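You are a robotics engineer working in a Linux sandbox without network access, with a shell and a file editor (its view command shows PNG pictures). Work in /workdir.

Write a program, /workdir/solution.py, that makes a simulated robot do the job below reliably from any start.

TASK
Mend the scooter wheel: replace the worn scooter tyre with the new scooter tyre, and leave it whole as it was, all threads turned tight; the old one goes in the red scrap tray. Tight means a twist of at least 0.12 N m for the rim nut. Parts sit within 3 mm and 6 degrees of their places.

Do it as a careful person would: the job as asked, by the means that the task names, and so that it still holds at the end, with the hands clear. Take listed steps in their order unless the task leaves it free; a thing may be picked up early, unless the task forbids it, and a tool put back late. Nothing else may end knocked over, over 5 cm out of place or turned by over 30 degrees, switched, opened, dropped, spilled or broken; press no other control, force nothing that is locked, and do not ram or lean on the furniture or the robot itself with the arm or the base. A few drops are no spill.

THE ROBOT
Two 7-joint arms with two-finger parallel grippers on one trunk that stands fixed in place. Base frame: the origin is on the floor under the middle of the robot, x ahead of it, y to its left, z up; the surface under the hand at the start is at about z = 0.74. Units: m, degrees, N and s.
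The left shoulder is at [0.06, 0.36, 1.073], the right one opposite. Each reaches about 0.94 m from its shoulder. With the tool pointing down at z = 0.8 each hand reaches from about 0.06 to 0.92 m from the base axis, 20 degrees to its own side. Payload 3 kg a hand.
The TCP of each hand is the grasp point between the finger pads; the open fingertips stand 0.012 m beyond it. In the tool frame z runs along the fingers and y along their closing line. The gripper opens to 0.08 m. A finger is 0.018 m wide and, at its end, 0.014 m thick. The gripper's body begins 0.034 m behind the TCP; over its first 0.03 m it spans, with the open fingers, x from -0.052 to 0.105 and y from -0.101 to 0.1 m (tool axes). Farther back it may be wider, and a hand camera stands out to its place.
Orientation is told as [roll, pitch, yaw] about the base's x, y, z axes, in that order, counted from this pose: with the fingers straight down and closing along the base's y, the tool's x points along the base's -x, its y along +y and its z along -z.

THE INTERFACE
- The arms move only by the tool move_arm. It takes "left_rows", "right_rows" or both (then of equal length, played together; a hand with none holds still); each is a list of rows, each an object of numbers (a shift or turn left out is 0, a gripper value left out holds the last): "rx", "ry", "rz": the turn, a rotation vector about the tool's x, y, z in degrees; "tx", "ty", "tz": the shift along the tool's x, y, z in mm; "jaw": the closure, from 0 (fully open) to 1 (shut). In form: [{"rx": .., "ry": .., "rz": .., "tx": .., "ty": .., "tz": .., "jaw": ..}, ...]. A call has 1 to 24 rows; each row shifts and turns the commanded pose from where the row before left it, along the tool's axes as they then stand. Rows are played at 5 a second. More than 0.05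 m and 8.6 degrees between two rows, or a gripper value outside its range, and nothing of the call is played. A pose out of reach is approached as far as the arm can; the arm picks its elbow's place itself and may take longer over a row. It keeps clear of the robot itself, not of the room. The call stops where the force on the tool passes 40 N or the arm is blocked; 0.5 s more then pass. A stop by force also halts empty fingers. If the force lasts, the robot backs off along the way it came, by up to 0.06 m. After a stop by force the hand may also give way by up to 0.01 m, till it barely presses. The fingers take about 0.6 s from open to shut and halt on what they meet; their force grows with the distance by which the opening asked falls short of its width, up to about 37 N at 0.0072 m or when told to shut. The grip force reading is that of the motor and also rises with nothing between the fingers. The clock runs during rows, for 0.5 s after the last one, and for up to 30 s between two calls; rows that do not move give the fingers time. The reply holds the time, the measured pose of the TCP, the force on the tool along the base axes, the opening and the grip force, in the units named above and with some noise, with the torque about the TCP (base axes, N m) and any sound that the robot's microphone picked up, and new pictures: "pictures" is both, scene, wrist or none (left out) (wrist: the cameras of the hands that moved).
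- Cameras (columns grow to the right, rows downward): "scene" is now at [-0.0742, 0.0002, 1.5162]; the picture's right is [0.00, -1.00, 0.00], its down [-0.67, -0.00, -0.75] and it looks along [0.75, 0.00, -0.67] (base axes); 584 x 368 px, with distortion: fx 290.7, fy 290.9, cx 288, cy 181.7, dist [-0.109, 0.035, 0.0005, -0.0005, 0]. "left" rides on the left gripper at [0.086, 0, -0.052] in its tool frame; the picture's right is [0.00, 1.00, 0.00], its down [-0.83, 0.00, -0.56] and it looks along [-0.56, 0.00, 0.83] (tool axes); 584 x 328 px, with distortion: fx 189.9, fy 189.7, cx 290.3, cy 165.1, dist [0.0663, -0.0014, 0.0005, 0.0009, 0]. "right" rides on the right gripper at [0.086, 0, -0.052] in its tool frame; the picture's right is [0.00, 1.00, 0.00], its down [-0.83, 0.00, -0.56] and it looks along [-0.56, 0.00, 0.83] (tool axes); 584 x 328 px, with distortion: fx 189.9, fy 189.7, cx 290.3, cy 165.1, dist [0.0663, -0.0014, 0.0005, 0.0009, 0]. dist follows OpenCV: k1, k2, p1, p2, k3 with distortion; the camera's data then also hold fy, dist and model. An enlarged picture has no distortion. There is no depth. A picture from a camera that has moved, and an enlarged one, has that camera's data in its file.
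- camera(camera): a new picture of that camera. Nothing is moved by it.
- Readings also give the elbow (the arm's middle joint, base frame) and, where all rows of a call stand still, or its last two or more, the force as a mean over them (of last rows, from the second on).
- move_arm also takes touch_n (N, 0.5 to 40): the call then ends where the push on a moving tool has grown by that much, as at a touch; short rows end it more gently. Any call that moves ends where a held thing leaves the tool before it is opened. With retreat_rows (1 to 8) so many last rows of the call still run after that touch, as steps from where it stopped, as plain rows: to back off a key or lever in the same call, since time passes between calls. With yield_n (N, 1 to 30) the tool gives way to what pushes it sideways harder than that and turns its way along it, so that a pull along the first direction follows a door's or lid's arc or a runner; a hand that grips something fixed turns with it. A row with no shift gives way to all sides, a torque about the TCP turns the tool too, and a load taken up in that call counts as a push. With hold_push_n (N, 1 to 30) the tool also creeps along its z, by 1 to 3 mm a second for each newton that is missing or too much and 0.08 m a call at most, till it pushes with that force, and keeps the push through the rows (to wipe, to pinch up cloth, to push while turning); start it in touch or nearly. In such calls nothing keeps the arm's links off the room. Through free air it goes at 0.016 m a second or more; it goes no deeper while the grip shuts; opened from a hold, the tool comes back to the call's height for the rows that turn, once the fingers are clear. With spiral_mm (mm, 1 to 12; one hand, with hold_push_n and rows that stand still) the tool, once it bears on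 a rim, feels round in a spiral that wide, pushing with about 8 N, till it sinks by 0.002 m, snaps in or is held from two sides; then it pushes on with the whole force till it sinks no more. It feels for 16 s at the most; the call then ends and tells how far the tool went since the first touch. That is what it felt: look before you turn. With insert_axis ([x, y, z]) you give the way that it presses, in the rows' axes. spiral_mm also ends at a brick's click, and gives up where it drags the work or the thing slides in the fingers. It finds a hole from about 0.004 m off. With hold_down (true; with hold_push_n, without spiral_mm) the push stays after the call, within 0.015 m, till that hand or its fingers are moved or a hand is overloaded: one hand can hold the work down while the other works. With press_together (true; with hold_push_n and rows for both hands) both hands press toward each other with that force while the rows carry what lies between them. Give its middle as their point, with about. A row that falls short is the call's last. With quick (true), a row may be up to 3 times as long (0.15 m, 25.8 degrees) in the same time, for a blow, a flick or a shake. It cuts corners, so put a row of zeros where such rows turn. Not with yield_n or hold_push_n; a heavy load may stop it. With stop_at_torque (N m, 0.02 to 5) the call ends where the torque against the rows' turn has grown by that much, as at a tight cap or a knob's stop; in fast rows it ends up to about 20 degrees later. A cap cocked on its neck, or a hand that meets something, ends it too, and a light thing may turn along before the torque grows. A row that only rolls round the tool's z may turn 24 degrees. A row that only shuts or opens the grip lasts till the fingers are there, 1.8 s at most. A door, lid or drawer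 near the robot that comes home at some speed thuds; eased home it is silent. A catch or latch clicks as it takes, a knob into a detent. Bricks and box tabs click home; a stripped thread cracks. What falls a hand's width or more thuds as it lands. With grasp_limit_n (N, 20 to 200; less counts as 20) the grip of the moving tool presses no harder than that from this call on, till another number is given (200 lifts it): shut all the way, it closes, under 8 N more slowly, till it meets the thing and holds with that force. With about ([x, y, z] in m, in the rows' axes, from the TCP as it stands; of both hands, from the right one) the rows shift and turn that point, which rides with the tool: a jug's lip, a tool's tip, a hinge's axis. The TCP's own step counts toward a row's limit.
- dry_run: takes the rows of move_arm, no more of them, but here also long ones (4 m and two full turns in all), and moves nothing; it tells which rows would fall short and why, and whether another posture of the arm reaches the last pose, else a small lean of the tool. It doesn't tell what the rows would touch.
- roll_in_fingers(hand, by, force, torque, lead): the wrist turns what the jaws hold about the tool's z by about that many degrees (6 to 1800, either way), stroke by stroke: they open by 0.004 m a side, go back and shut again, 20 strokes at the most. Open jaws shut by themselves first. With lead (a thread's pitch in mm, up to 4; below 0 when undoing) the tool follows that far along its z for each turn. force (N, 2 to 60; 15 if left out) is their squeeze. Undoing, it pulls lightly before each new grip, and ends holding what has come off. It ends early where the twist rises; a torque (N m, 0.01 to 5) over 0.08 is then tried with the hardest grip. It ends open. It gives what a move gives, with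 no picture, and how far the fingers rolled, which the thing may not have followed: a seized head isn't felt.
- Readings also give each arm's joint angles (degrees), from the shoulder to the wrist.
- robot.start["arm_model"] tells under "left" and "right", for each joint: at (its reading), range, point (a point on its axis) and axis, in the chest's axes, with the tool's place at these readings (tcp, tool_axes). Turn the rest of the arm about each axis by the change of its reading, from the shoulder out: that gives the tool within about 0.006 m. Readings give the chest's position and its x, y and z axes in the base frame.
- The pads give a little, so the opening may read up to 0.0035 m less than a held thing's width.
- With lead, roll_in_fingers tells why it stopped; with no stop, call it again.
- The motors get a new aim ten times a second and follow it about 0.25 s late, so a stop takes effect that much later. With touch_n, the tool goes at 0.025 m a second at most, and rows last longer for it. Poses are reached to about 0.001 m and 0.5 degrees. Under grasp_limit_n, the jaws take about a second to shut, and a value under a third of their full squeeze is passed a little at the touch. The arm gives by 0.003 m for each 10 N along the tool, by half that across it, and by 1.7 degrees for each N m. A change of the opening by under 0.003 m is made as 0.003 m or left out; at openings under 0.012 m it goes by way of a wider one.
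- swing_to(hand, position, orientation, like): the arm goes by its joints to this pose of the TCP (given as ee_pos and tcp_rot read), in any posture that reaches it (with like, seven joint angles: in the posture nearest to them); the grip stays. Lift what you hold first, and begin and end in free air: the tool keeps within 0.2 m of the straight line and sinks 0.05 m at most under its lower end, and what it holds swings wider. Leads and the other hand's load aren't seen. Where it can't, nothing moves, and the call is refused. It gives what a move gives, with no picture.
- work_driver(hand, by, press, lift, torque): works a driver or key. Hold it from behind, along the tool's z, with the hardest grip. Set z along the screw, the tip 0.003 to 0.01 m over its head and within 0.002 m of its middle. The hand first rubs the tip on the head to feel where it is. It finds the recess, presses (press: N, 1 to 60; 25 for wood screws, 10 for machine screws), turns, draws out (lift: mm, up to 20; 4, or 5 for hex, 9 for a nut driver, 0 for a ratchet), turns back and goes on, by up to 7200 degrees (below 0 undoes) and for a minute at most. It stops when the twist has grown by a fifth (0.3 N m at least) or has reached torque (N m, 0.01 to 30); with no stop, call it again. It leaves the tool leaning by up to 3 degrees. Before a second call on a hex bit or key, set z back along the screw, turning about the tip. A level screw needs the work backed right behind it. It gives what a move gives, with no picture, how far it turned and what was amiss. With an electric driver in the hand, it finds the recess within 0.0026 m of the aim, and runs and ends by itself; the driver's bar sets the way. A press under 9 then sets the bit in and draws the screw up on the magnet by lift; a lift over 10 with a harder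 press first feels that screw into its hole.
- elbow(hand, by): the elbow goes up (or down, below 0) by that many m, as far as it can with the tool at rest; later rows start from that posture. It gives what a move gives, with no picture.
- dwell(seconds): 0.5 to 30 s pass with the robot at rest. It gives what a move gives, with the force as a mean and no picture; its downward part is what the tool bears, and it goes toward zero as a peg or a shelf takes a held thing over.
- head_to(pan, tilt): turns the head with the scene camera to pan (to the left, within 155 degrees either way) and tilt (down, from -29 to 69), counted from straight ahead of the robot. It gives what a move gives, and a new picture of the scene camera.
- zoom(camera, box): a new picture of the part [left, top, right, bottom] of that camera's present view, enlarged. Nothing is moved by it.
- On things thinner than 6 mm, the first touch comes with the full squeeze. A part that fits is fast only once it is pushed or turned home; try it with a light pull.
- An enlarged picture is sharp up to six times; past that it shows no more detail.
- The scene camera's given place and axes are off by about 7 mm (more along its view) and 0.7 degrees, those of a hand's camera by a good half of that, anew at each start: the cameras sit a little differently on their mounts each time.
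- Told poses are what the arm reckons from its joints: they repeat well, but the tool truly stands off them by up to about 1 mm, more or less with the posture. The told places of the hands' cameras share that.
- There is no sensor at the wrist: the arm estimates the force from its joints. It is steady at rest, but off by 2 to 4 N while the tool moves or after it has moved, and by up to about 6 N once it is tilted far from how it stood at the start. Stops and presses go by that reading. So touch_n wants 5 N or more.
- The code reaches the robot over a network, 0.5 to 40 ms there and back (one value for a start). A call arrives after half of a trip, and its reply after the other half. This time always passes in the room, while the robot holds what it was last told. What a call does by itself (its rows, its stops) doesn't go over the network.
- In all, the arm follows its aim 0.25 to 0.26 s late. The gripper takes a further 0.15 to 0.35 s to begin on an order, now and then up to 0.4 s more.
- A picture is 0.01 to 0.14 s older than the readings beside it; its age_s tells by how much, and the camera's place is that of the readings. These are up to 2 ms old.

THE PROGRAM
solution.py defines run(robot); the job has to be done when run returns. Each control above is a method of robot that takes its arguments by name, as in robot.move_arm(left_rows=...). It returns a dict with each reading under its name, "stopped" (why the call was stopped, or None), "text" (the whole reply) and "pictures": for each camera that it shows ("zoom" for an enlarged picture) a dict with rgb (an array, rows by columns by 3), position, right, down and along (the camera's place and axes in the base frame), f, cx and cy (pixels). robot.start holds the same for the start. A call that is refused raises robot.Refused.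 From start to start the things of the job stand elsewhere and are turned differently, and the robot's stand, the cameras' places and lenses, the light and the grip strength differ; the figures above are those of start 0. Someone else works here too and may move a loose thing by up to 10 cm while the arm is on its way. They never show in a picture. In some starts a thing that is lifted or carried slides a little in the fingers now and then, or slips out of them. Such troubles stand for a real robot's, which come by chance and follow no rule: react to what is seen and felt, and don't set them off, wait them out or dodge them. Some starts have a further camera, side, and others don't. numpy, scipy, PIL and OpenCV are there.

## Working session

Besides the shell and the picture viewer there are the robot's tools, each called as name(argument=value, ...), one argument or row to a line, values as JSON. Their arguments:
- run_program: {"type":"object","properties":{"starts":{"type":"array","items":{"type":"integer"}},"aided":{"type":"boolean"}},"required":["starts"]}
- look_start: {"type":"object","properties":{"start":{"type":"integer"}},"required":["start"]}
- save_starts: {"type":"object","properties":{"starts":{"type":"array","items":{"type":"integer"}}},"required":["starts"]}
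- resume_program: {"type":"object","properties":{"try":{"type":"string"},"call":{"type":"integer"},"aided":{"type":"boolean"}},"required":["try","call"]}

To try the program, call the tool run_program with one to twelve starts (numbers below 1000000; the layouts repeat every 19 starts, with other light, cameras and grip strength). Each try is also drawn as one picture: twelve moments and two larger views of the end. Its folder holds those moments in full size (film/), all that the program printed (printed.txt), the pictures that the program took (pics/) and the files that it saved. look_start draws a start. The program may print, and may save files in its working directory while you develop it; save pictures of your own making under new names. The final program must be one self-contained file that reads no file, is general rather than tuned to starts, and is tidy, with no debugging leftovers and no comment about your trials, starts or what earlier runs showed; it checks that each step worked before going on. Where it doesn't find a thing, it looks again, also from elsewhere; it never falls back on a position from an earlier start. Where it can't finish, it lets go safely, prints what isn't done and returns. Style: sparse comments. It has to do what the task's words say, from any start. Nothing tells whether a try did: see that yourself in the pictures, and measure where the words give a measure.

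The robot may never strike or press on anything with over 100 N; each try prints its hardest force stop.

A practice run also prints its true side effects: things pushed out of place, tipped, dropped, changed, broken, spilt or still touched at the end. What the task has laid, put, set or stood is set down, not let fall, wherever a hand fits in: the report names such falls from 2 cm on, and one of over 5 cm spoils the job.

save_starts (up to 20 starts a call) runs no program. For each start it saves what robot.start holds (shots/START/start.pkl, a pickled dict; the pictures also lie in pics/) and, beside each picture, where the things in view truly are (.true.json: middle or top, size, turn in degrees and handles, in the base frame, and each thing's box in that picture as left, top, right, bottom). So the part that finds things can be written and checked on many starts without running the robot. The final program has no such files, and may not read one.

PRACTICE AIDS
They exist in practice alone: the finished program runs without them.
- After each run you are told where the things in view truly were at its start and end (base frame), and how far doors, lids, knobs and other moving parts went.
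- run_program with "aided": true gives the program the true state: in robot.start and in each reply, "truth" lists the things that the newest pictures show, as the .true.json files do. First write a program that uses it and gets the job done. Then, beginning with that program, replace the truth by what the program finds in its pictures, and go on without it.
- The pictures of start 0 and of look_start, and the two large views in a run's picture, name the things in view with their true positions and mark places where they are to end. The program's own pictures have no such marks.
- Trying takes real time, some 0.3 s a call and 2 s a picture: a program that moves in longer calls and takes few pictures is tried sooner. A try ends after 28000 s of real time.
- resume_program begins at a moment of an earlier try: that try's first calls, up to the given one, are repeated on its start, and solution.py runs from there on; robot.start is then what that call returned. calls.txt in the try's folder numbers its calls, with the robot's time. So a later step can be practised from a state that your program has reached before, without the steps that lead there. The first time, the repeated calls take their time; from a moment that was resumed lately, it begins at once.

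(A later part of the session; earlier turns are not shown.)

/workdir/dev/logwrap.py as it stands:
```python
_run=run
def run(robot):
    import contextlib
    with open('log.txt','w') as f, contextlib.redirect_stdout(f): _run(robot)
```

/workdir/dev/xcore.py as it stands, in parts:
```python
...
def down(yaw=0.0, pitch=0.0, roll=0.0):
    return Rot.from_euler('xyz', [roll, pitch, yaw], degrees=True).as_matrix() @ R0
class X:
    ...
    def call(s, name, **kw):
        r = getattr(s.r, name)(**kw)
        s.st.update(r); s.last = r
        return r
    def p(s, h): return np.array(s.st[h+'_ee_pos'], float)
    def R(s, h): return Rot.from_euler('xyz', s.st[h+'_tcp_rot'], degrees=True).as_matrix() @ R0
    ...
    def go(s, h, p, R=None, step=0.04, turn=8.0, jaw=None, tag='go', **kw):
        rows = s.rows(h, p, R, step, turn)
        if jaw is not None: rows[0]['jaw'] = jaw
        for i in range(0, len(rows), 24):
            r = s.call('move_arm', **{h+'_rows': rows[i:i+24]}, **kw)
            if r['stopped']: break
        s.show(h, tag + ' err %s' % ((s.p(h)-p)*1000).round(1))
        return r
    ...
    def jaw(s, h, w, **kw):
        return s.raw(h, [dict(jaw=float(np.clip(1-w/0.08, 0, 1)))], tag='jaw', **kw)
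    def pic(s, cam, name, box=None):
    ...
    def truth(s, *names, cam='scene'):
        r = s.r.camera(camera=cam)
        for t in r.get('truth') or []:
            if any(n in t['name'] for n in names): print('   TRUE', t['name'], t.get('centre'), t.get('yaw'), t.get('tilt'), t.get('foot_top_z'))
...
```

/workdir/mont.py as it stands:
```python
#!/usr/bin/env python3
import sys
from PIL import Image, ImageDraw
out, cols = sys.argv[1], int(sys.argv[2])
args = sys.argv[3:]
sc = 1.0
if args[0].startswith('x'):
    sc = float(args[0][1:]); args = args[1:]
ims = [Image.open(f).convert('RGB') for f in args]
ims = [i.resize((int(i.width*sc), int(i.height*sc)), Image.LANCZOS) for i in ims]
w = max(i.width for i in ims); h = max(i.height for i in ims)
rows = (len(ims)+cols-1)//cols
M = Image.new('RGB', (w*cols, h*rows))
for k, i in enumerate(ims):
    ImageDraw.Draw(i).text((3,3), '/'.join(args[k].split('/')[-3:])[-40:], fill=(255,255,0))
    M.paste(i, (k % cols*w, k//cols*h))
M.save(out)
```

run_program(
  starts=[11,20,21,22,23,24,25,26,27,28,29,30],
  aided=true,
)

```text
start 11: the program ran to its end; ended at 174 s after 194 calls; force stops 0; side effects: none; picture: runs/011_start11/film.png
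truly, at the start (base frame, m): new scooter tyre middle [0.772, 0.28, 0.765], turned 110.0 degrees; outer rim half middle [0.74, 0.03, 0.822], turned -90.0 degrees; wheel trim middle [0.74, 0.03, 0.852], turned -90.0 degrees; worn scooter tyre middle [0.74, 0.03, 0.795], turned -90.0 degrees; red scrap tray top [0.8, -0.3, 0.744], turned -90.0 degrees
truly, at the end (base frame, m): new scooter tyre middle [0.772, 0.28, 0.765], turned 110.0 degrees; outer rim half middle [0.74, 0.03, 0.822], turned -90.0 degrees; rim nut middle [0.764, 0.006, 0.836], turned -90.0 degrees; rim nut middle [0.716, 0.054, 0.835], turned -90.0 degrees; rim nut middle [0.716, 0.006, 0.836], turned -90.0 degrees; wheel trim middle [0.616, -0.233, 0.762], turned -90.0 degrees; worn scooter tyre middle [0.74, 0.03, 0.795], turned -90.0 degrees; red scrap tray top [0.8, -0.3, 0.744], turned -90.0 degrees; scrap tray middle [0.8, -0.3, 0.754], turned -90.0 degrees

start 20: the program ran to its end; ended at 180 s after 194 calls; force stops 0; side effects: none; picture: runs/011_start20/film.png
truly, at the start (base frame, m): new scooter tyre middle [0.82, 0.436, 0.765], turned -175.0 degrees; outer rim half middle [0.74, 0.08, 0.822], turned -90.0 degrees; wheel trim middle [0.74, 0.08, 0.852], turned -90.0 degrees; worn scooter tyre middle [0.74, 0.08, 0.795], turned -90.0 degrees; red scrap tray top [0.8, -0.25, 0.744], turned -90.0 degrees; scrap tray middle [0.8, -0.25, 0.754], turned -90.0 degrees
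truly, at the end (base frame, m): new scooter tyre middle [0.82, 0.436, 0.765], turned -175.0 degrees; outer rim half middle [0.74, 0.08, 0.822], turned -90.0 degrees; wheel trim middle [0.613, -0.228, 0.762], turned -90.0 degrees; worn scooter tyre middle [0.74, 0.08, 0.795], turned -90.0 degrees; red scrap tray top [0.8, -0.25, 0.744], turned -90.0 degrees; scrap tray middle [0.8, -0.25, 0.754], turned -90.0 degrees

start 21: the program ran to its end; ended at 174 s after 193 calls; force stops 0; side effects: none; picture: runs/011_start21/film.png
truly, at the start (base frame, m): new scooter tyre middle [0.751, 0.294, 0.765], turned -179.0 degrees; outer rim half middle [0.74, 0.03, 0.822], turned -90.0 degrees; wheel trim middle [0.74, 0.03, 0.852], turned -90.0 degrees; worn scooter tyre middle [0.74, 0.03, 0.795], turned -90.0 degrees; red scrap tray top [0.8, -0.3, 0.744], turned -90.0 degrees
truly, at the end (base frame, m): new scooter tyre middle [0.751, 0.294, 0.765], turned -179.0 degrees; wheel trim middle [0.619, -0.223, 0.762], turned -89.0 degrees; worn scooter tyre middle [0.74, 0.03, 0.795], turned -90.0 degrees; red scrap tray top [0.8, -0.3, 0.744], turned -90.0 degrees; scrap tray middle [0.8, -0.3, 0.754], turned -90.0 degrees

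start 22: the program ran to its end; ended at 178 s after 196 calls; force stops 0; side effects: none; picture: runs/011_start22/film.png
truly, at the start (base frame, m): new scooter tyre middle [0.805, 0.585, 0.765], turned 64.0 degrees; outer rim half middle [0.79, 0.13, 0.822], turned -90.0 degrees; wheel trim middle [0.79, 0.13, 0.852], turned -90.0 degrees; worn scooter tyre middle [0.79, 0.13, 0.795], turned -90.0 degrees; red scrap tray top [0.85, -0.2, 0.744], turned -90.0 degrees
truly, at the end (base frame, m): new scooter tyre middle [0.805, 0.585, 0.765], turned 64.0 degrees; outer rim half middle [0.79, 0.13, 0.822], turned -90.0 degrees; rim nut middle [0.814, 0.106, 0.836], turned -90.0 degrees; rim nut middle [0.814, 0.154, 0.836], turned -90.0 degrees; rim nut middle [0.766, 0.154, 0.835], turned -90.0 degrees; rim nut middle [0.766, 0.106, 0.836], turned -90.0 degrees; wheel trim middle [0.668, -0.189, 0.762], turned -90.0 degrees; worn scooter tyre middle [0.79, 0.13, 0.795], turned -90.0 degrees; scrap tray middle [0.85, -0.2, 0.754], turned -90.0 degrees

start 23: the program ran to its end; ended at 177 s after 194 calls; force stops 0; side effects: none; picture: runs/011_start23/film.png
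truly, at the start (base frame, m): new scooter tyre middle [0.788, 0.395, 0.765], turned 51.0 degrees; outer rim half middle [0.74, 0.03, 0.822], turned -90.0 degrees; wheel trim middle [0.74, 0.03, 0.852], turned -90.0 degrees; worn scooter tyre middle [0.74, 0.03, 0.795], turned -90.0 degrees; red scrap tray top [0.8, -0.3, 0.744], turned -90.0 degrees
truly, at the end (base frame, m): new scooter tyre middle [0.788, 0.395, 0.765], turned 51.0 degrees; outer rim half middle [0.74, 0.03, 0.822], turned -90.0 degrees; rim nut middle [0.716, 0.006, 0.836], turned -90.0 degrees; wheel trim middle [0.614, -0.228, 0.762], turned -90.0 degrees; worn scooter tyre middle [0.74, 0.03, 0.795], turned -90.0 degrees; red scrap tray top [0.8, -0.3, 0.744], turned -90.0 degrees; scrap tray middle [0.8, -0.3, 0.754], turned -90.0 degrees

start 24: the program ran to its end; ended at 187 s after 171 calls; force stops 0; side effects: sw trim is still touched; picture: runs/011_start24/film.png
truly, at the start (base frame, m): new scooter tyre middle [0.779, 0.171, 0.765], turned -19.0 degrees; outer rim half middle [0.74, -0.07, 0.822], turned -90.0 degrees; wheel trim middle [0.74, -0.07, 0.852], turned -90.0 degrees; worn scooter tyre middle [0.74, -0.07, 0.795], turned -90.0 degrees; red scrap tray top [0.8, -0.4, 0.744], turned -90.0 degrees
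truly, at the end (base frame, m): new scooter tyre middle [0.779, 0.171, 0.765], turned -19.0 degrees; outer rim half middle [0.74, -0.07, 0.822], turned -90.0 degrees; rim nut middle [0.716, -0.046, 0.835], turned -90.0 degrees; rim nut middle [0.716, -0.094, 0.836], turned -90.0 degrees; wheel trim middle [0.616, -0.411, 0.762], turned -105.0 degrees; worn scooter tyre middle [0.74, -0.07, 0.795], turned -90.0 degrees; red scrap tray top [0.8, -0.4, 0.744], turned -90.0 degrees; scrap tray middle [0.8, -0.4, 0.754], turned -90.0 degrees

start 25: the program ran to its end; ended at 179 s after 194 calls; force stops 0; side effects: none; picture: runs/011_start25/film.png
truly, at the start (base frame, m): new scooter tyre middle [0.802, 0.398, 0.765], turned 157.0 degrees; outer rim half middle [0.74, 0.08, 0.822], turned -90.0 degrees; wheel trim middle [0.74, 0.08, 0.852], turned -90.0 degrees; worn scooter tyre middle [0.74, 0.08, 0.795], turned -90.0 degrees; red scrap tray top [0.8, -0.25, 0.744], turned -90.0 degrees
truly, at the end (base frame, m): new scooter tyre middle [0.802, 0.398, 0.765], turned 157.0 degrees; wheel trim middle [0.615, -0.23, 0.762], turned -90.0 degrees; worn scooter tyre middle [0.74, 0.08, 0.795], turned -90.0 degrees; red scrap tray top [0.8, -0.25, 0.744], turned -90.0 degrees; scrap tray middle [0.8, -0.25, 0.754], turned -90.0 degrees

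start 26: the program ran to its end; ended at 189 s after 176 calls; force stops 1, the hardest at 71 N; side effects: sw trim is still touched; picture: runs/011_start26/film.png
truly, at the start (base frame, m): new scooter tyre middle [0.819, 0.401, 0.765], turned -59.0 degrees; outer rim half middle [0.74, -0.02, 0.822], turned -90.0 degrees; wheel trim middle [0.74, -0.02, 0.852], turned -90.0 degrees; worn scooter tyre middle [0.74, -0.02, 0.795], turned -90.0 degrees; red scrap tray top [0.8, -0.35, 0.744], turned -90.0 degrees; scrap tray middle [0.8, -0.35, 0.754], turned -90.0 degrees
truly, at the end (base frame, m): new scooter tyre middle [0.819, 0.401, 0.765], turned -59.0 degrees; outer rim half middle [0.74, -0.02, 0.822], turned -90.0 degrees; rim nut middle [0.764, -0.044, 0.836], turned -90.0 degrees; rim nut middle [0.764, 0.004, 0.836], turned -90.0 degrees; rim nut middle [0.716, 0.004, 0.835], turned -90.0 degrees; rim nut middle [0.716, -0.044, 0.836], turned -90.0 degrees; wheel trim middle [0.616, -0.361, 0.762], turned -95.0 degrees; worn scooter tyre middle [0.74, -0.02, 0.795], turned -90.0 degrees; red scrap tray top [0.8, -0.35, 0.744], turned -90.0 degrees; scrap tray middle [0.8, -0.35, 0.754], turned -90.0 degrees

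start 27: the program ran to its end; ended at 175 s after 192 calls; force stops 0; side effects: none; picture: runs/011_start27/film.png
truly, at the start (base frame, m): new scooter tyre middle [0.9, 0.398, 0.765], turned -35.0 degrees; outer rim half middle [0.74, 0.03, 0.822], turned -90.0 degrees; wheel trim middle [0.74, 0.03, 0.852], turned -90.0 degrees; worn scooter tyre middle [0.74, 0.03, 0.795], turned -90.0 degrees; red scrap tray top [0.8, -0.3, 0.744], turned -90.0 degrees; scrap tray middle [0.8, -0.3, 0.754], turned -90.0 degrees
truly, at the end (base frame, m): new scooter tyre middle [0.9, 0.398, 0.765], turned -35.0 degrees; outer rim half middle [0.74, 0.03, 0.822], turned -90.0 degrees; rim nut middle [0.716, 0.006, 0.836], turned -90.0 degrees; wheel trim middle [0.601, -0.24, 0.762], turned -77.0 degrees; worn scooter tyre middle [0.74, 0.03, 0.795], turned -90.0 degrees; red scrap tray top [0.8, -0.3, 0.744], turned -90.0 degrees; scrap tray middle [0.8, -0.3, 0.754], turned -90.0 degrees

start 28: the program ran to its end; ended at 188 s after 192 calls; force stops 0; side effects: none; picture: runs/011_start28/film.png
truly, at the start (base frame, m): new scooter tyre middle [0.792, 0.461, 0.765], turned -66.0 degrees; outer rim half middle [0.79, 0.13, 0.822], turned -90.0 degrees; wheel trim middle [0.79, 0.13, 0.852], turned -90.0 degrees; worn scooter tyre middle [0.79, 0.13, 0.795], turned -90.0 degrees; red scrap tray top [0.85, -0.2, 0.744], turned -90.0 degrees; scrap tray middle [0.85, -0.2, 0.754], turned -90.0 degrees
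truly, at the end (base frame, m): new scooter tyre middle [0.792, 0.461, 0.765], turned -66.0 degrees; outer rim half middle [0.79, 0.13, 0.822], turned -90.0 degrees; rim nut middle [0.766, 0.154, 0.835], turned -90.0 degrees; rim nut middle [0.766, 0.106, 0.836], turned -90.0 degrees; wheel trim middle [0.661, -0.179, 0.762], turned -90.0 degrees; worn scooter tyre middle [0.79, 0.13, 0.795], turned -90.0 degrees; red scrap tray top [0.85, -0.2, 0.744], turned -90.0 degrees; scrap tray middle [0.85, -0.2, 0.754], turned -90.0 degrees

start 29: the program ran to its end; ended at 174 s after 194 calls; force stops 0; side effects: none; picture: runs/011_start29/film.png
truly, at the start (base frame, m): new scooter tyre middle [0.774, 0.34, 0.765], turned 158.0 degrees; outer rim half middle [0.74, 0.03, 0.822], turned -90.0 degrees; wheel trim middle [0.74, 0.03, 0.852], turned -90.0 degrees; worn scooter tyre middle [0.74, 0.03, 0.795], turned -90.0 degrees; red scrap tray top [0.8, -0.3, 0.744], turned -90.0 degrees; scrap tray middle [0.8, -0.3, 0.754], turned -90.0 degrees
truly, at the end (base frame, m): new scooter tyre middle [0.774, 0.34, 0.765], turned 158.0 degrees; outer rim half middle [0.74, 0.03, 0.822], turned -90.0 degrees; rim nut middle [0.764, 0.006, 0.836], turned -90.0 degrees; rim nut middle [0.716, 0.054, 0.835], turned -90.0 degrees; rim nut middle [0.716, 0.006, 0.836], turned -90.0 degrees; wheel trim middle [0.618, -0.232, 0.762], turned -90.0 degrees; worn scooter tyre middle [0.74, 0.03, 0.795], turned -90.0 degrees; red scrap tray top [0.8, -0.3, 0.744], turned -90.0 degrees; scrap tray middle [0.8, -0.3, 0.754], turned -90.0 degrees

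start 30: the program ran to its end; ended at 173 s after 194 calls; force stops 0; side effects: none; picture: runs/011_start30/film.png
truly, at the start (base frame, m): new scooter tyre middle [0.772, 0.28, 0.765], turned 110.0 degrees; outer rim half middle [0.74, 0.03, 0.822], turned -90.0 degrees; wheel trim middle [0.74, 0.03, 0.852], turned -90.0 degrees; worn scooter tyre middle [0.74, 0.03, 0.795], turned -90.0 degrees; red scrap tray top [0.8, -0.3, 0.744], turned -90.0 degrees; scrap tray middle [0.8, -0.3, 0.754], turned -90.0 degrees
truly, at the end (base frame, m): new scooter tyre middle [0.772, 0.28, 0.765], turned 110.0 degrees; outer rim half middle [0.74, 0.03, 0.822], turned -90.0 degrees; rim nut middle [0.764, 0.006, 0.836], turned -90.0 degrees; rim nut middle [0.764, 0.054, 0.836], turned -90.0 degrees; rim nut middle [0.716, 0.054, 0.835], turned -90.0 degrees; rim nut middle [0.716, 0.006, 0.836], turned -90.0 degrees; wheel trim middle [0.611, -0.251, 0.762], turned -80.0 degrees; worn scooter tyre middle [0.74, 0.03, 0.795], turned -90.0 degrees; red scrap tray top [0.801, -0.3, 0.744], turned -90.0 degrees; scrap tray middle [0.801, -0.3, 0.754], turned -90.0 degrees
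```

```bash
cd /workdir; for d in runs/011_start*; do echo -n "$d "; grep -h "CARRY" $d/log.txt | sed 's/CARRY //; s/\. / /g; s/\.\]/]/; s/  */ /g; s/-0/0/g; s/ [0-9.]*$//' | grep -v "\[ *-*[01] -*[01] -*[01]\] [01]$" | tr '\n' ';'; echo; done
```

```text
runs/011_start11 missed [0 0 0];2 [ -10 -118 -12] 0;missed [0 0 0];3 [ 3 -5 -77] 0;missed [0 0 0];4 [ -9 -118 -13] 0;missed [0 0 0];5 [ 3 -4 -77] 0;missed [0 0 0];6 [ -9 -118 -12] 0;missed [0 0 0];7 [ 2 -6 -77] 0;missed [0 0 0];8 [ -9 -118 -14] 0;missed [0 0 0];9 [ 1 -6 -78] 0;missed [0 0 0];10 [ -9 -118 -13] 0;missed [0 0 0];11 [ 2 -6 -78] 0;missed [0 0 0];12 [ -9 -118 -13] 0;missed [0 0 0];13 [ 3 -5 -76] 0;missed [0 0 0];
runs/011_start20 missed [0 0 0];2 [ -12 -162 -14] 0;missed [0 0 0];3 [ 2 2 -74] 0;missed [0 0 0];4 [ -12 -163 -13] 0;missed [0 0 0];5 [ 2 2 -74] 0;missed [0 0 0];6 [ -12 -163 -12] 0;missed [0 0 0];7 [ 1 2 -76] 0;missed [0 0 0];8 [ -12 -163 -13] 0;missed [0 0 0];9 [ 2 2 -74] 0;missed [0 0 0];10 [ -12 -163 -13] 0;missed [0 0 0];11 [ 2 2 -75] 0;missed [0 0 0];12 [ -12 -164 -12] 0;missed [0 0 0];13 [ 3 3 -74] 0;missed [0 0 0];
runs/011_start21 missed [0 0 0];2 [ -11 -111 -13] 0;missed [0 0 0];3 [ 3 4 -77] 0;missed [0 0 0];4 [ -11 -111 -13] 0;missed [0 0 0];5 [ 2 3 -78] 0;missed [0 0 0];6 [ -12 -111 -13] 0;7 [ 0 0 -10] 1;missed [0 0 0];8 [ -6 -108 -13] 0;missed [0 0 0];9 [ 1 0 -77] 0;missed [0 0 0];10 [ -7 -108 -13] 0;missed [0 0 0];11 [ 2 2 -77] 0;missed [0 0 0];12 [ -6 -108 -14] 0;missed [0 0 0];13 [ 2 2 -78] 0;missed [0 0 0];
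runs/011_start22 missed [0 0 0];2 [ -8 -175 -13] 0;missed [0 0 0];3 [ 3 -14 -76] 0;missed [0 0 0];4 [ -8 -175 -13] 0;missed [0 0 0];5 [ 3 -14 -74] 0;missed [0 0 0];6 [ 2 -35 -78] 0;missed [0 0 0];7 [ 5 -13 -74] 0;missed [0 0 0];8 [ -7 -174 -13] 0;missed [0 0 0];9 [ 3 -16 -75] 0;missed [0 0 0];10 [ -8 -174 -13] 0;missed [0 0 0];11 [ 3 -14 -74] 0;missed [0 0 0];12 [ -7 -174 -13] 0;missed [0 0 0];13 [ 3 -14 -74] 0;missed [0 0 0];
runs/011_start23 1 [-2 0 0] 0;missed [0 0 0];2 [ -11 -114 -13] 0;missed [0 0 0];3 [ 2 2 -77] 0;missed [0 0 0];4 [ -12 -113 -14] 0;missed [0 0 0];5 [ 2 1 -77] 0;missed [0 0 0];6 [ -12 -113 -12] 0;missed [0 0 0];7 [ 3 2 -78] 0;missed [0 0 0];8 [ -11 -113 -14] 0;missed [0 0 0];9 [ 2 0 -78] 0;missed [0 0 0];10 [ -11 -113 -14] 0;missed [0 0 0];11 [ 2 2 -77] 0;missed [0 0 0];12 [ -11 -113 -12] 0;missed [0 0 0];13 [ 2 1 -77] 0;missed [0 0 0];
runs/011_start24 7 DROP [ -3 -45 -77] 0;11 [0 1 2] 0;
runs/011_start25 missed [0 0 0];2 [ -11 -165 -13] 0;missed [0 0 0];3 [ 3 -1 -75] 0;missed [0 0 0];4 [ -10 -164 -12] 0;missed [0 0 0];5 [ 2 -1 -75] 0;missed [0 0 0];6 [ -10 -166 -13] 0;missed [0 0 0];7 [ 3 -1 -75] 0;missed [0 0 0];8 [ -10 -166 -13] 0;missed [0 0 0];9 [ 2 -1 -76] 0;missed [0 0 0];10 [ -11 -165 -13] 0;missed [0 0 0];11 [ 2 -1 -74] 0;missed [0 0 0];12 [ -10 -165 -14] 0;missed [0 0 0];13 [ 2 -2 -75] 0;missed [0 0 0];
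runs/011_start26 2 [ 0 -1 -2] 0;5 [1 0 2] 0;moved [0.004 0.006 0 ];missed [0.015 0.016 0 ];9 [ -9 173 -12] 0;
runs/011_start27 2 [2 0 0] 0;missed [0 0 0];4 [ -24 -125 -13] 0;missed [0 0 0];5 [ 1 0 -77] 0;missed [0 0 0];6 [ -24 -124 -13] 0;missed [0 0 0];7 [ 1 1 -77] 0;missed [0 0 0];8 [ -24 -124 -13] 0;missed [0 0 0];9 [ 1 1 -77] 0;missed [0 0 0];10 [ -24 -125 -14] 0;missed [0 0 0];11 [ 1 0 -77] 0;missed [0 0 0];12 [ -24 -124 -13] 0;missed [0 0 0];13 [ 2 0 -77] 0;missed [0 0 0];
runs/011_start28 missed [0 0 0];4 [ -14 -165 -13] 0;missed [0 0 0];5 [ 2 3 -75] 0;missed [0 0 0];6 [ -15 -165 -13] 0;missed [0 0 0];7 [ 2 3 -75] 0;missed [0 0 0];8 [ -14 -165 -13] 0;missed [0 0 0];9 [ 2 2 -75] 0;missed [0 0 0];10 [ -15 -164 -13] 0;missed [0 0 0];11 [ 3 3 -74] 0;missed [0 0 0];12 [ -15 -165 -13] 0;missed [0 0 0];13 [ 2 3 -75] 0;missed [0 0 0];
runs/011_start29 missed [0 0 0];2 [ -7 -116 -13] 0;missed [0 0 0];3 [ 4 -6 -76] 0;missed [0 0 0];4 [ -7 -118 -13] 0;missed [0 0 0];5 [ 3 -6 -77] 0;missed [0 0 0];6 [ -8 -118 -12] 0;missed [0 0 0];7 [ 2 -6 -77] 0;missed [0 0 0];8 [ -8 -118 -13] 0;missed [0 0 0];9 [ 2 -7 -77] 0;missed [0 0 0];10 [ -7 -117 -13] 0;missed [0 0 0];11 [ 3 -5 -77] 0;missed [0 0 0];12 [ -8 -117 -13] 0;missed [0 0 0];13 [ 4 -4 -78] 0;missed [0 0 0];
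runs/011_start30 missed [0 0 0];2 [ -15 -136 -12] 0;missed [0 0 0];3 [ 1 -20 -77] 0;missed [0 0 0];4 [ -14 -135 -13] 0;missed [0 0 0];5 [ 1 -19 -76] 0;missed [0 0 0];6 [ -14 -136 -12] 0;missed [0 0 0];7 [ 1 -20 -77] 0;missed [0 0 0];8 [ -15 -136 -13] 0;missed [0 0 0];9 [ 1 -19 -78] 0;missed [0 0 0];10 [ -14 -137 -13] 0;missed [0 0 0];11 [ 1 -20 -76] 0;missed [0 0 0];12 [ -14 -136 -12] 0;missed [0 0 0];13 [ 1 -21 -78] 0;missed [0 0 0];
```

```bash
cd /workdir; sed -n 15,24p runs/011_start23/log.txt | sed 's/ T .* w / w /' | cut -c1-330; echo; grep -B3 -A10 "CARRY 8" runs/011_start26/log.txt | sed 's/ T .* w / w /'| cut -c1-250; grep -B3  "CARRY 7" runs/011_start24/log.txt | sed 's/ T .* w / w /'| cut -c1-250; ./mont.py /tmp/m.png 2 runs/011_start23/film/11*.png runs/011_start26/film/07*.png
```

```text
go err [1.  0.4 0.1] t 22.4 p [0.626, -0.1156, 0.7821] r [-0.1, -0.2, 0.0] F [0.4, 0.7, 0.5] w 0.06 0.1   
jaw t 24.0 p [0.6256, -0.1157, 0.7815] r [-0.1, -0.2, 0.0] F [1.0, 1.5, 0.9] w 0.0331 32.0   
go err [ 0.2  0.2 -0.2] t 25.4 p [0.6258, -0.1155, 0.8598] r [0.0, 0.3, -0.1] F [-0.3, 0.5, -1.3] w 0.0331 32.0   
go err [ 4.7 88.1 -0.1] t 26.9 p [0.6197, -0.2219, 0.8599] r [0.0, -0.1, 0.0] F [1.4, 0.0, -1.3] w 0.0331 31.9   ['left hand out of reach, approached as far as the arm can: row 5 (row 5: the arm is stretched; short by 0.016 m and 0.0 degrees)']
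go err [ 4.5 88.1 63.7] t 27.7 p [0.6195, -0.2219, 0.8587] r [0.1, -0.1, 0.0] F [0.9, 0.5, 0.4] w 0.0331 31.5   ['left hand out of reach, approached as far as the arm can: row 1 (row 1: the arm is stretched; short by 0.021 m and 0.0 degrees)']
CARRY 1  [-2. -0.  0.] 0 27.7
go err [ 0.5 82.  76.1] t 30.0 p [0.6155, -0.228, 0.8511] r [-0.3, -0.4, 0.0] F [0.6, 1.1, -2.0] w 0.0331 31.9   ['left hand out of reach, approached as far as the arm can: row 3 (row 3: the arm is stretched; short by 0.005 m and 0.0 degrees)']
jaw t 31.1 p [0.6154, -0.2281, 0.8516] r [-0.3, -0.4, 0.0] F [0.7, 1.5, -0.7] w 0.06 0.0   
go err [ -1.6   2.  -12.4] t 32.1 p [0.6138, -0.2261, 0.9076] r [0.0, -0.2, 0.0] F [1.1, -0.9, -0.6] w 0.06 0.1   ['left hand out of reach, approached as far as the arm can: row 2 (row 2: the arm is stretched; short by 0.012 m and 0.0 degrees)']
go err [-1.1  1.   0.2] t 33.3 p [0.6129, -0.227, 0.8402] r [-0.2, 0.1, 0.0] F [0.9, 0.8, 0.6] w 0.06 0.0   

go err [ 0.3 -0.4  0.2] t 114.9 p [0.6153, -0.3601, 0.8602] r [0.0, 0.3, -0.4] F [-1.1, 0.1, -0.6] w 0.0331 32.7   
go err [-0.5  0.3  0.6] t 117.0 p [0.6245, -0.1647, 0.8606] r [0.2, -0.2, 0.1] F [1.2, 0.4, 1.7] w 0.0331 33.1   
go err [ 0.  -1.  -0.4] t 118.2 p [0.625, -0.166, 0.7946] r [0.1, 0.1, 0.1] F [-1.3, 0.0, 1.2] w 0.0331 32.5   
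CARRY 8  [0. 0. 0.] 0 118.2
go err [ 0.3 -0.4  6.2] t 120.2 p [0.6253, -0.1654, 0.7812] r [0.1, 0.1, 0.1] F [-2.1, 1.4, 2.0] w 0.0331 33.0 STOP stopped in row 7 (right hand): the force on the tool changed by as muc 
jaw t 121.3 p [0.6253, -0.1654, 0.7812] r [0.1, 0.1, 0.1] F [-1.7, 1.6, 1.3] w 0.06 0.0   
go err [-1.1  0.7 -0.1] t 122.6 p [0.6242, -0.1647, 0.9199] r [-0.4, -0.1, 0.1] F [1.2, -1.1, -0.7] w 0.06 0.0   
go err [1.1 0.1 0.4] t 123.5 p [0.6261, -0.1649, 0.8404] r [0.1, -0.2, -0.4] F [2.2, 0.2, 2.5] w 0.06 0.1   
CARRY moved [-0.004 -0.006  0.   ]
go err [-1.   0.3 -0.3] t 124.2 p [0.62, -0.1707, 0.8397] r [0.2, 0.3, 0.1] F [2.6, 0.4, 0.7] w 0.06 0.1   
go err [-0.1  0.1 14.8] t 125.5 p [0.6209, -0.1709, 0.7968] r [0.0, 0.0, 0.1] F [-0.5, 0.3, 1.4] w 0.06 0.7 STOP stopped in row 3 (right hand): the force on the tool passed its limit  ['stops so far: 1, the hardest at 71 N']
jaw t 126.8 p [0.6209, -0.1709, 0.7968] r [-0.1, 0.0, 0.1] F [0.0, 0.5, -0.1] w 0.0 24.6   ['stops so far: 1, the hardest at 71 N']
CARRY missed [-0.015 -0.016  0.   ]
go err [-0.1 -0.6 -0.8] t 127.9 p [0.6208, -0.1715, 0.8592] r [-0.1, 0.0, 0.1] F [0.5, 0.0, -1.3] w 0.0 24.5   ['stops so far: 1, the hardest at 71 N']
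go err [-0.3  0.  -0.6] t 101.5 p [0.6237, -0.215, 0.7814] r [0.0, -0.1, 0.0] F [-0.3, -0.1, 1.7] w 0.0604 0.0   
jaw t 103.1 p [0.6238, -0.2152, 0.7814] r [0.0, -0.1, 0.0] F [-0.2, -0.1, 1.9] w 0.0324 39.3   
go err [-0.2  0.1 -0.1] t 104.7 p [0.6236, -0.2151, 0.8599] r [0.0, -0.1, 0.0] F [0.5, -0.2, 0.1] w 0.0224 0.1 STOP stopped in row 4 (right hand): the held thing left the tool; the comma 
CARRY 7 DROP [ -3. -45. -77.] 0 104.7
```

View /tmp/m.png

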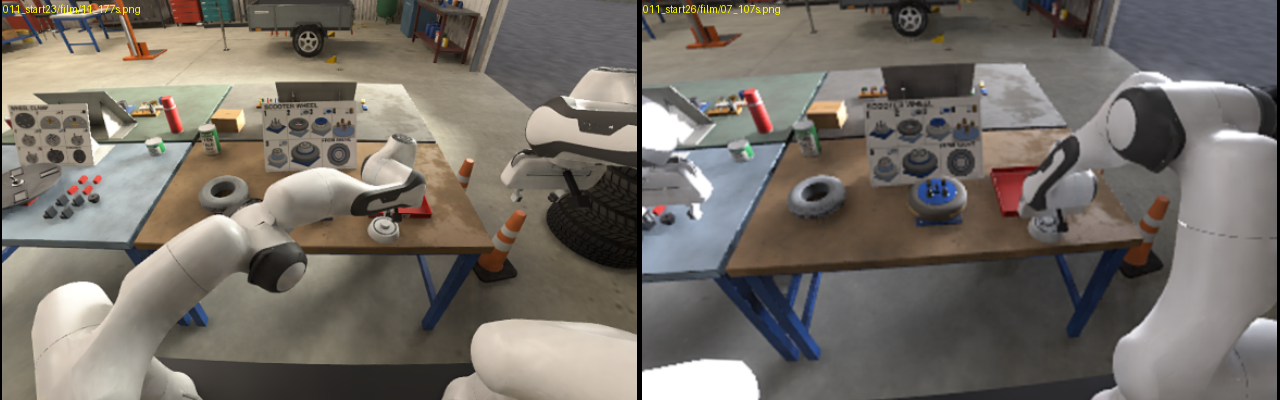

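```bash
cd /workdir; 
cat > dev/e10.py <<'EOF'
def tl(yaw,ax,deg): return down(yaw)@Rot.from_rotvec(np.eye(3)[ax]*deg,degrees=True).as_matrix()
def run(robot):
    x = X(robot); h='right'
    x.call('dwell', seconds=0.5)
    x.go('left',[0.615,0.49,0.95],down(0),jaw=0.3)
    P=np.array([0.70,-0.535,0])
    x.go(h,P+[0,0,0.9],down(90),jaw=0.8)
    x.go(h,P+[0,0,0.9],down(179))
    for a in (0,20,30,40,-45,-55,-65,-75):
        x.go(h,P+[0,0,0.83],tl(179,1,-a))
        x.go(h,P+[0,0,0.74],step=0.004,touch_n=8)
        print('RES tilt',a,'toolx z',x.R(h)[2,0].round(2),'height',x.p(h)[2]-0.74,x.st['right_joint angles'])
        x.go(h,P+[0,0,0.83])
    x.go(h,P+[0,0,0.9],down(179))
    x.go(h,P+[0,0,0.9],down(90))
    for a in (15,25,35,-25):
        x.go(h,P+[0,0,0.82],tl(90,0,a))
        x.go(h,P+[0,0,0.74],step=0.004,touch_n=8)
        print('RES roll',a,'height',x.p(h)[2]-0.74)
        x.go(h,P+[0,0,0.83])
    x.go(h,[0.55,-0.35,1.05],down(0),jaw=0.0)
    x.go(h,[0.66,-0.10,1.03],tl(0,0,-90)); print('RES',x.R(h)[:,2],x.st['right_joint angles'],x.p(h))
    h='left'
    x.go(h,[0.6155,0.49,0.80],down(0)); x.go(h,[0.6155,0.49,0.7695],down(0),step=0.005); x.jaw(h,0)
    x.go(h,[0.6,0.4,1.03],down(0))
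    x.go(h,[0.66,0.03,1.03],tl(0,0,90)); print('RES',x.R(h)[:,2],x.st['left_joint angles'],x.p(h))
    x.pic('right','u0',[170,50,410,210]); x.pic('scene','u1'); x.truth('rim half')
    x.go(h,[0.6,0.4,1.03],down(0)); x.go(h,[0.6155,0.49,0.80],down(0)); x.go(h,[0.6155,0.49,0.76],down(0),step=0.003,touch_n=8); x.jaw(h,0.06)
    x.go(h,[0.6155,0.49,0.9],down(0)); x.go(h,[0.61,0.16,0.9],down(45)); x.go(h,[0.61,0.16,0.782],down(45),step=0.01); x.jaw(h,0)
    x.go(h,[0.6,0.2,1.03],down(0))
    x.go(h,[0.66,0.03,1.03],tl(0,0,90))
    x.pic('right','u2',[170,50,410,210])
    x.go('right',[0.66,-0.06,1.03],tl(0,0,-90)@Rot.from_rotvec([0,0,1.2]).as_matrix()); x.pic('right','u3',[170,70,410,230])
    x.go('right',[0.66,-0.06,1.03],tl(0,0,-90)@Rot.from_rotvec([0,0,-1.2]).as_matrix()); x.pic('right','u4',[170,70,410,230])
    x.pic('left','u5'); x.truth('trim')
EOF
cat dev/xcore.py dev/e10.py dev/logwrap.py > solution.py
```

```text
(no output)
```

resume_program(
  try="008_start0",
  call=169,
  aided=true,
)

```text
start 0: the program ran to its end; ended at 512 s after 69 calls; force stops 1, the hardest at 42 N; side effects: sw trim is still touched; picture: runs/012_start0/film.png
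truly, at the start (base frame, m): new scooter tyre middle [0.746, 0.354, 0.765], turned 102.0 degrees; outer rim half middle [0.74, 0.03, 0.822], turned -90.0 degrees; wheel trim middle [0.74, 0.03, 0.852], turned -90.0 degrees; worn scooter tyre middle [0.74, 0.03, 0.795], turned -90.0 degrees; red scrap tray top [0.8, -0.3, 0.744], turned -90.0 degrees
truly, at the end (base frame, m): new scooter tyre middle [0.746, 0.354, 0.765], turned 102.0 degrees; outer rim half middle [0.616, 0.49, 0.754], turned -90.0 degrees; rim nut middle [0.6, -0.07, 0.751], turned 90.0 degrees; rim nut middle [0.601, -0.12, 0.751], turned 90.0 degrees; rim nut middle [0.644, -0.11, 0.751], turned 90.0 degrees; rim nut middle [0.589, 0.03, 0.751], turned 90.0 degrees; wheel trim middle [0.663, 0.011, 1.029], turned -180.0 degrees; worn scooter tyre middle [0.74, 0.03, 0.795], turned -90.0 degrees; red scrap tray top [0.8, -0.3, 0.744], turned -90.0 degrees; scrap tray middle [0.8, -0.3, 0.754], turned -90.0 degrees
```

```bash
cd /workdir; d=runs/012_start0; grep "RES\|TRUE\|reach\|clear" $d/log.txt | cut -c1-320; ./mont.py /tmp/m.png 3 $d/u?.png
```

```text
RES tilt 0 toolx z 0.0 height 0.012600000000000056 [-24.7, 47.9, 9.9, 97.5, -12.7, 35.6, -186.9]
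RES tilt 20 toolx z -0.34 height 0.014800000000000035 [-21.4, 57.6, 9.9, 74.9, -13.6, 68.3, -185.9]
RES tilt 30 toolx z -0.5 height 0.015499999999999958 [-18.6, 67.0, 9.3, 57.1, -14.7, 86.4, -186.8]
go err [-2.6  0.6 55.3] t 415.6 p [0.6974, -0.5344, 0.7953] r [-0.1, -38.4, 179.5] F [-0.3, 0.2, -0.4] T [0.15, -0.17, -0.17] w 0.0158 0.0   ['right hand out of reach, approached as far as the arm can: row 10 (row 10: the arm is stretched; short by 0.005 m and 0.0 degrees)']
RES tilt 40 toolx z -0.62 height 0.055300000000000016 [-10.8, 77.9, -5.8, 31.4, -2.7, 108.3, -193.3]
RES tilt -45 toolx z 0.71 height 0.015499999999999958 [-32.0, 53.7, 11.8, 115.4, -18.6, -30.8, -187.8]
go err [ 1.6 -1.1  1. ] t 426.2 p [0.7016, -0.5361, 0.831] r [-0.6, 52.0, 178.8] F [-0.1, -0.4, -0.3] T [-0.05, 0.01, -0.04] w 0.0158 0.0   ['right hand out of reach, approached as far as the arm can: row 2 (row 2: joint 6, 7 at its end (1 is at the shoulder); short by 0.002 m and 3.0 degrees)']
go err [ 3.1 -2.2 67.7] t 428.1 p [0.7031, -0.5372, 0.8077] r [-1.3, 51.4, 178.7] F [0.4, -0.5, 0.6] T [0.02, 0.24, 0.03] w 0.0158 0.1   ['right hand out of reach, approached as far as the arm can: row 7 (row 7: joint 6, 7 at its end (1 is at the shoulder); short by 0.005 m and 1.0 degrees)']
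RES tilt -55 toolx z 0.78 height 0.06769999999999998 [-48.9, 53.2, 31.4, 120.4, -9.2, -32.9, -208.4]
go err [ 0.8 -0.6  1.1] t 429.7 p [0.7008, -0.5356, 0.8311] r [-1.4, 52.4, 178.7] F [0.7, -1.4, 0.4] T [0.0, 0.1, 0.06] w 0.0158 0.1   ['right hand out of reach, approached as far as the arm can: row 1 (row 1: joint 6, 7 at its end (1 is at the shoulder); short by 0.001 m and 6.0 degrees)']
go err [ 1.5 -1.8 67.2] t 431.6 p [0.7015, -0.5368, 0.8072] r [-1.4, 51.9, 179.2] F [1.1, -1.2, 0.4] T [-0.01, 0.32, 0.2] w 0.0158 0.1   ['right hand out of reach, approached as far as the arm can: row 7 (row 7: joint 6, 7 at its end (1 is at the shoulder); short by 0.005 m and 1.0 degrees)']
RES tilt -65 toolx z 0.79 height 0.06720000000000004 [-49.8, 53.7, 32.0, 120.7, -10.2, -33.2, -208.9]
go err [ 0.7 -0.3  0.7] t 433.2 p [0.7007, -0.5353, 0.8307] r [-2.1, 52.9, 178.6] F [0.9, -1.6, 1.6] T [0.06, 0.18, -0.02] w 0.0158 0.0   ['right hand out of reach, approached as far as the arm can: row 1 (row 1: joint 6, 7 at its end (1 is at the shoulder); short by 0.001 m and 7.0 degrees)']
go err [ 2.5 -2.1 67.4] t 435.1 p [0.7025, -0.5371, 0.8074] r [-2.1, 52.3, 179.1] F [0.4, -1.0, 0.5] T [0.19, 0.18, 0.16] w 0.0158 0.2   ['right hand out of reach, approached as far as the arm can: row 7 (row 7: joint 6, 7 at its end (1 is at the shoulder); short by 0.005 m and 1.0 degrees)']
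RES tilt -75 toolx z 0.79 height 0.06740000000000002 [-50.9, 54.4, 32.7, 120.4, -11.6, -32.9, -208.6]
RES roll 15 height 0.01770000000000005
RES roll 25 height 0.02100000000000002
RES roll 35 height 0.025499999999999967
RES roll -25 height 0.020600000000000063
RES [-0.0018  1.      0.0035] [-4.1, 27.4, 11.0, 109.6, 90.8, 82.7, -47.1] [ 0.6578 -0.1005  1.0317]
RES [ 0.0035 -1.      0.0035] [-49.2, 94.1, 87.2, 112.9, -2.3, 25.9, -2.6] [0.6598 0.0301 1.0298]
   TRUE outer rim half [0.66, 0.014, 1.03] -135.0 90 [0.967, 1.093]
   TRUE wheel trim [0.663, 0.011, 1.029] -180.0 90 [0.948, 1.109]
```

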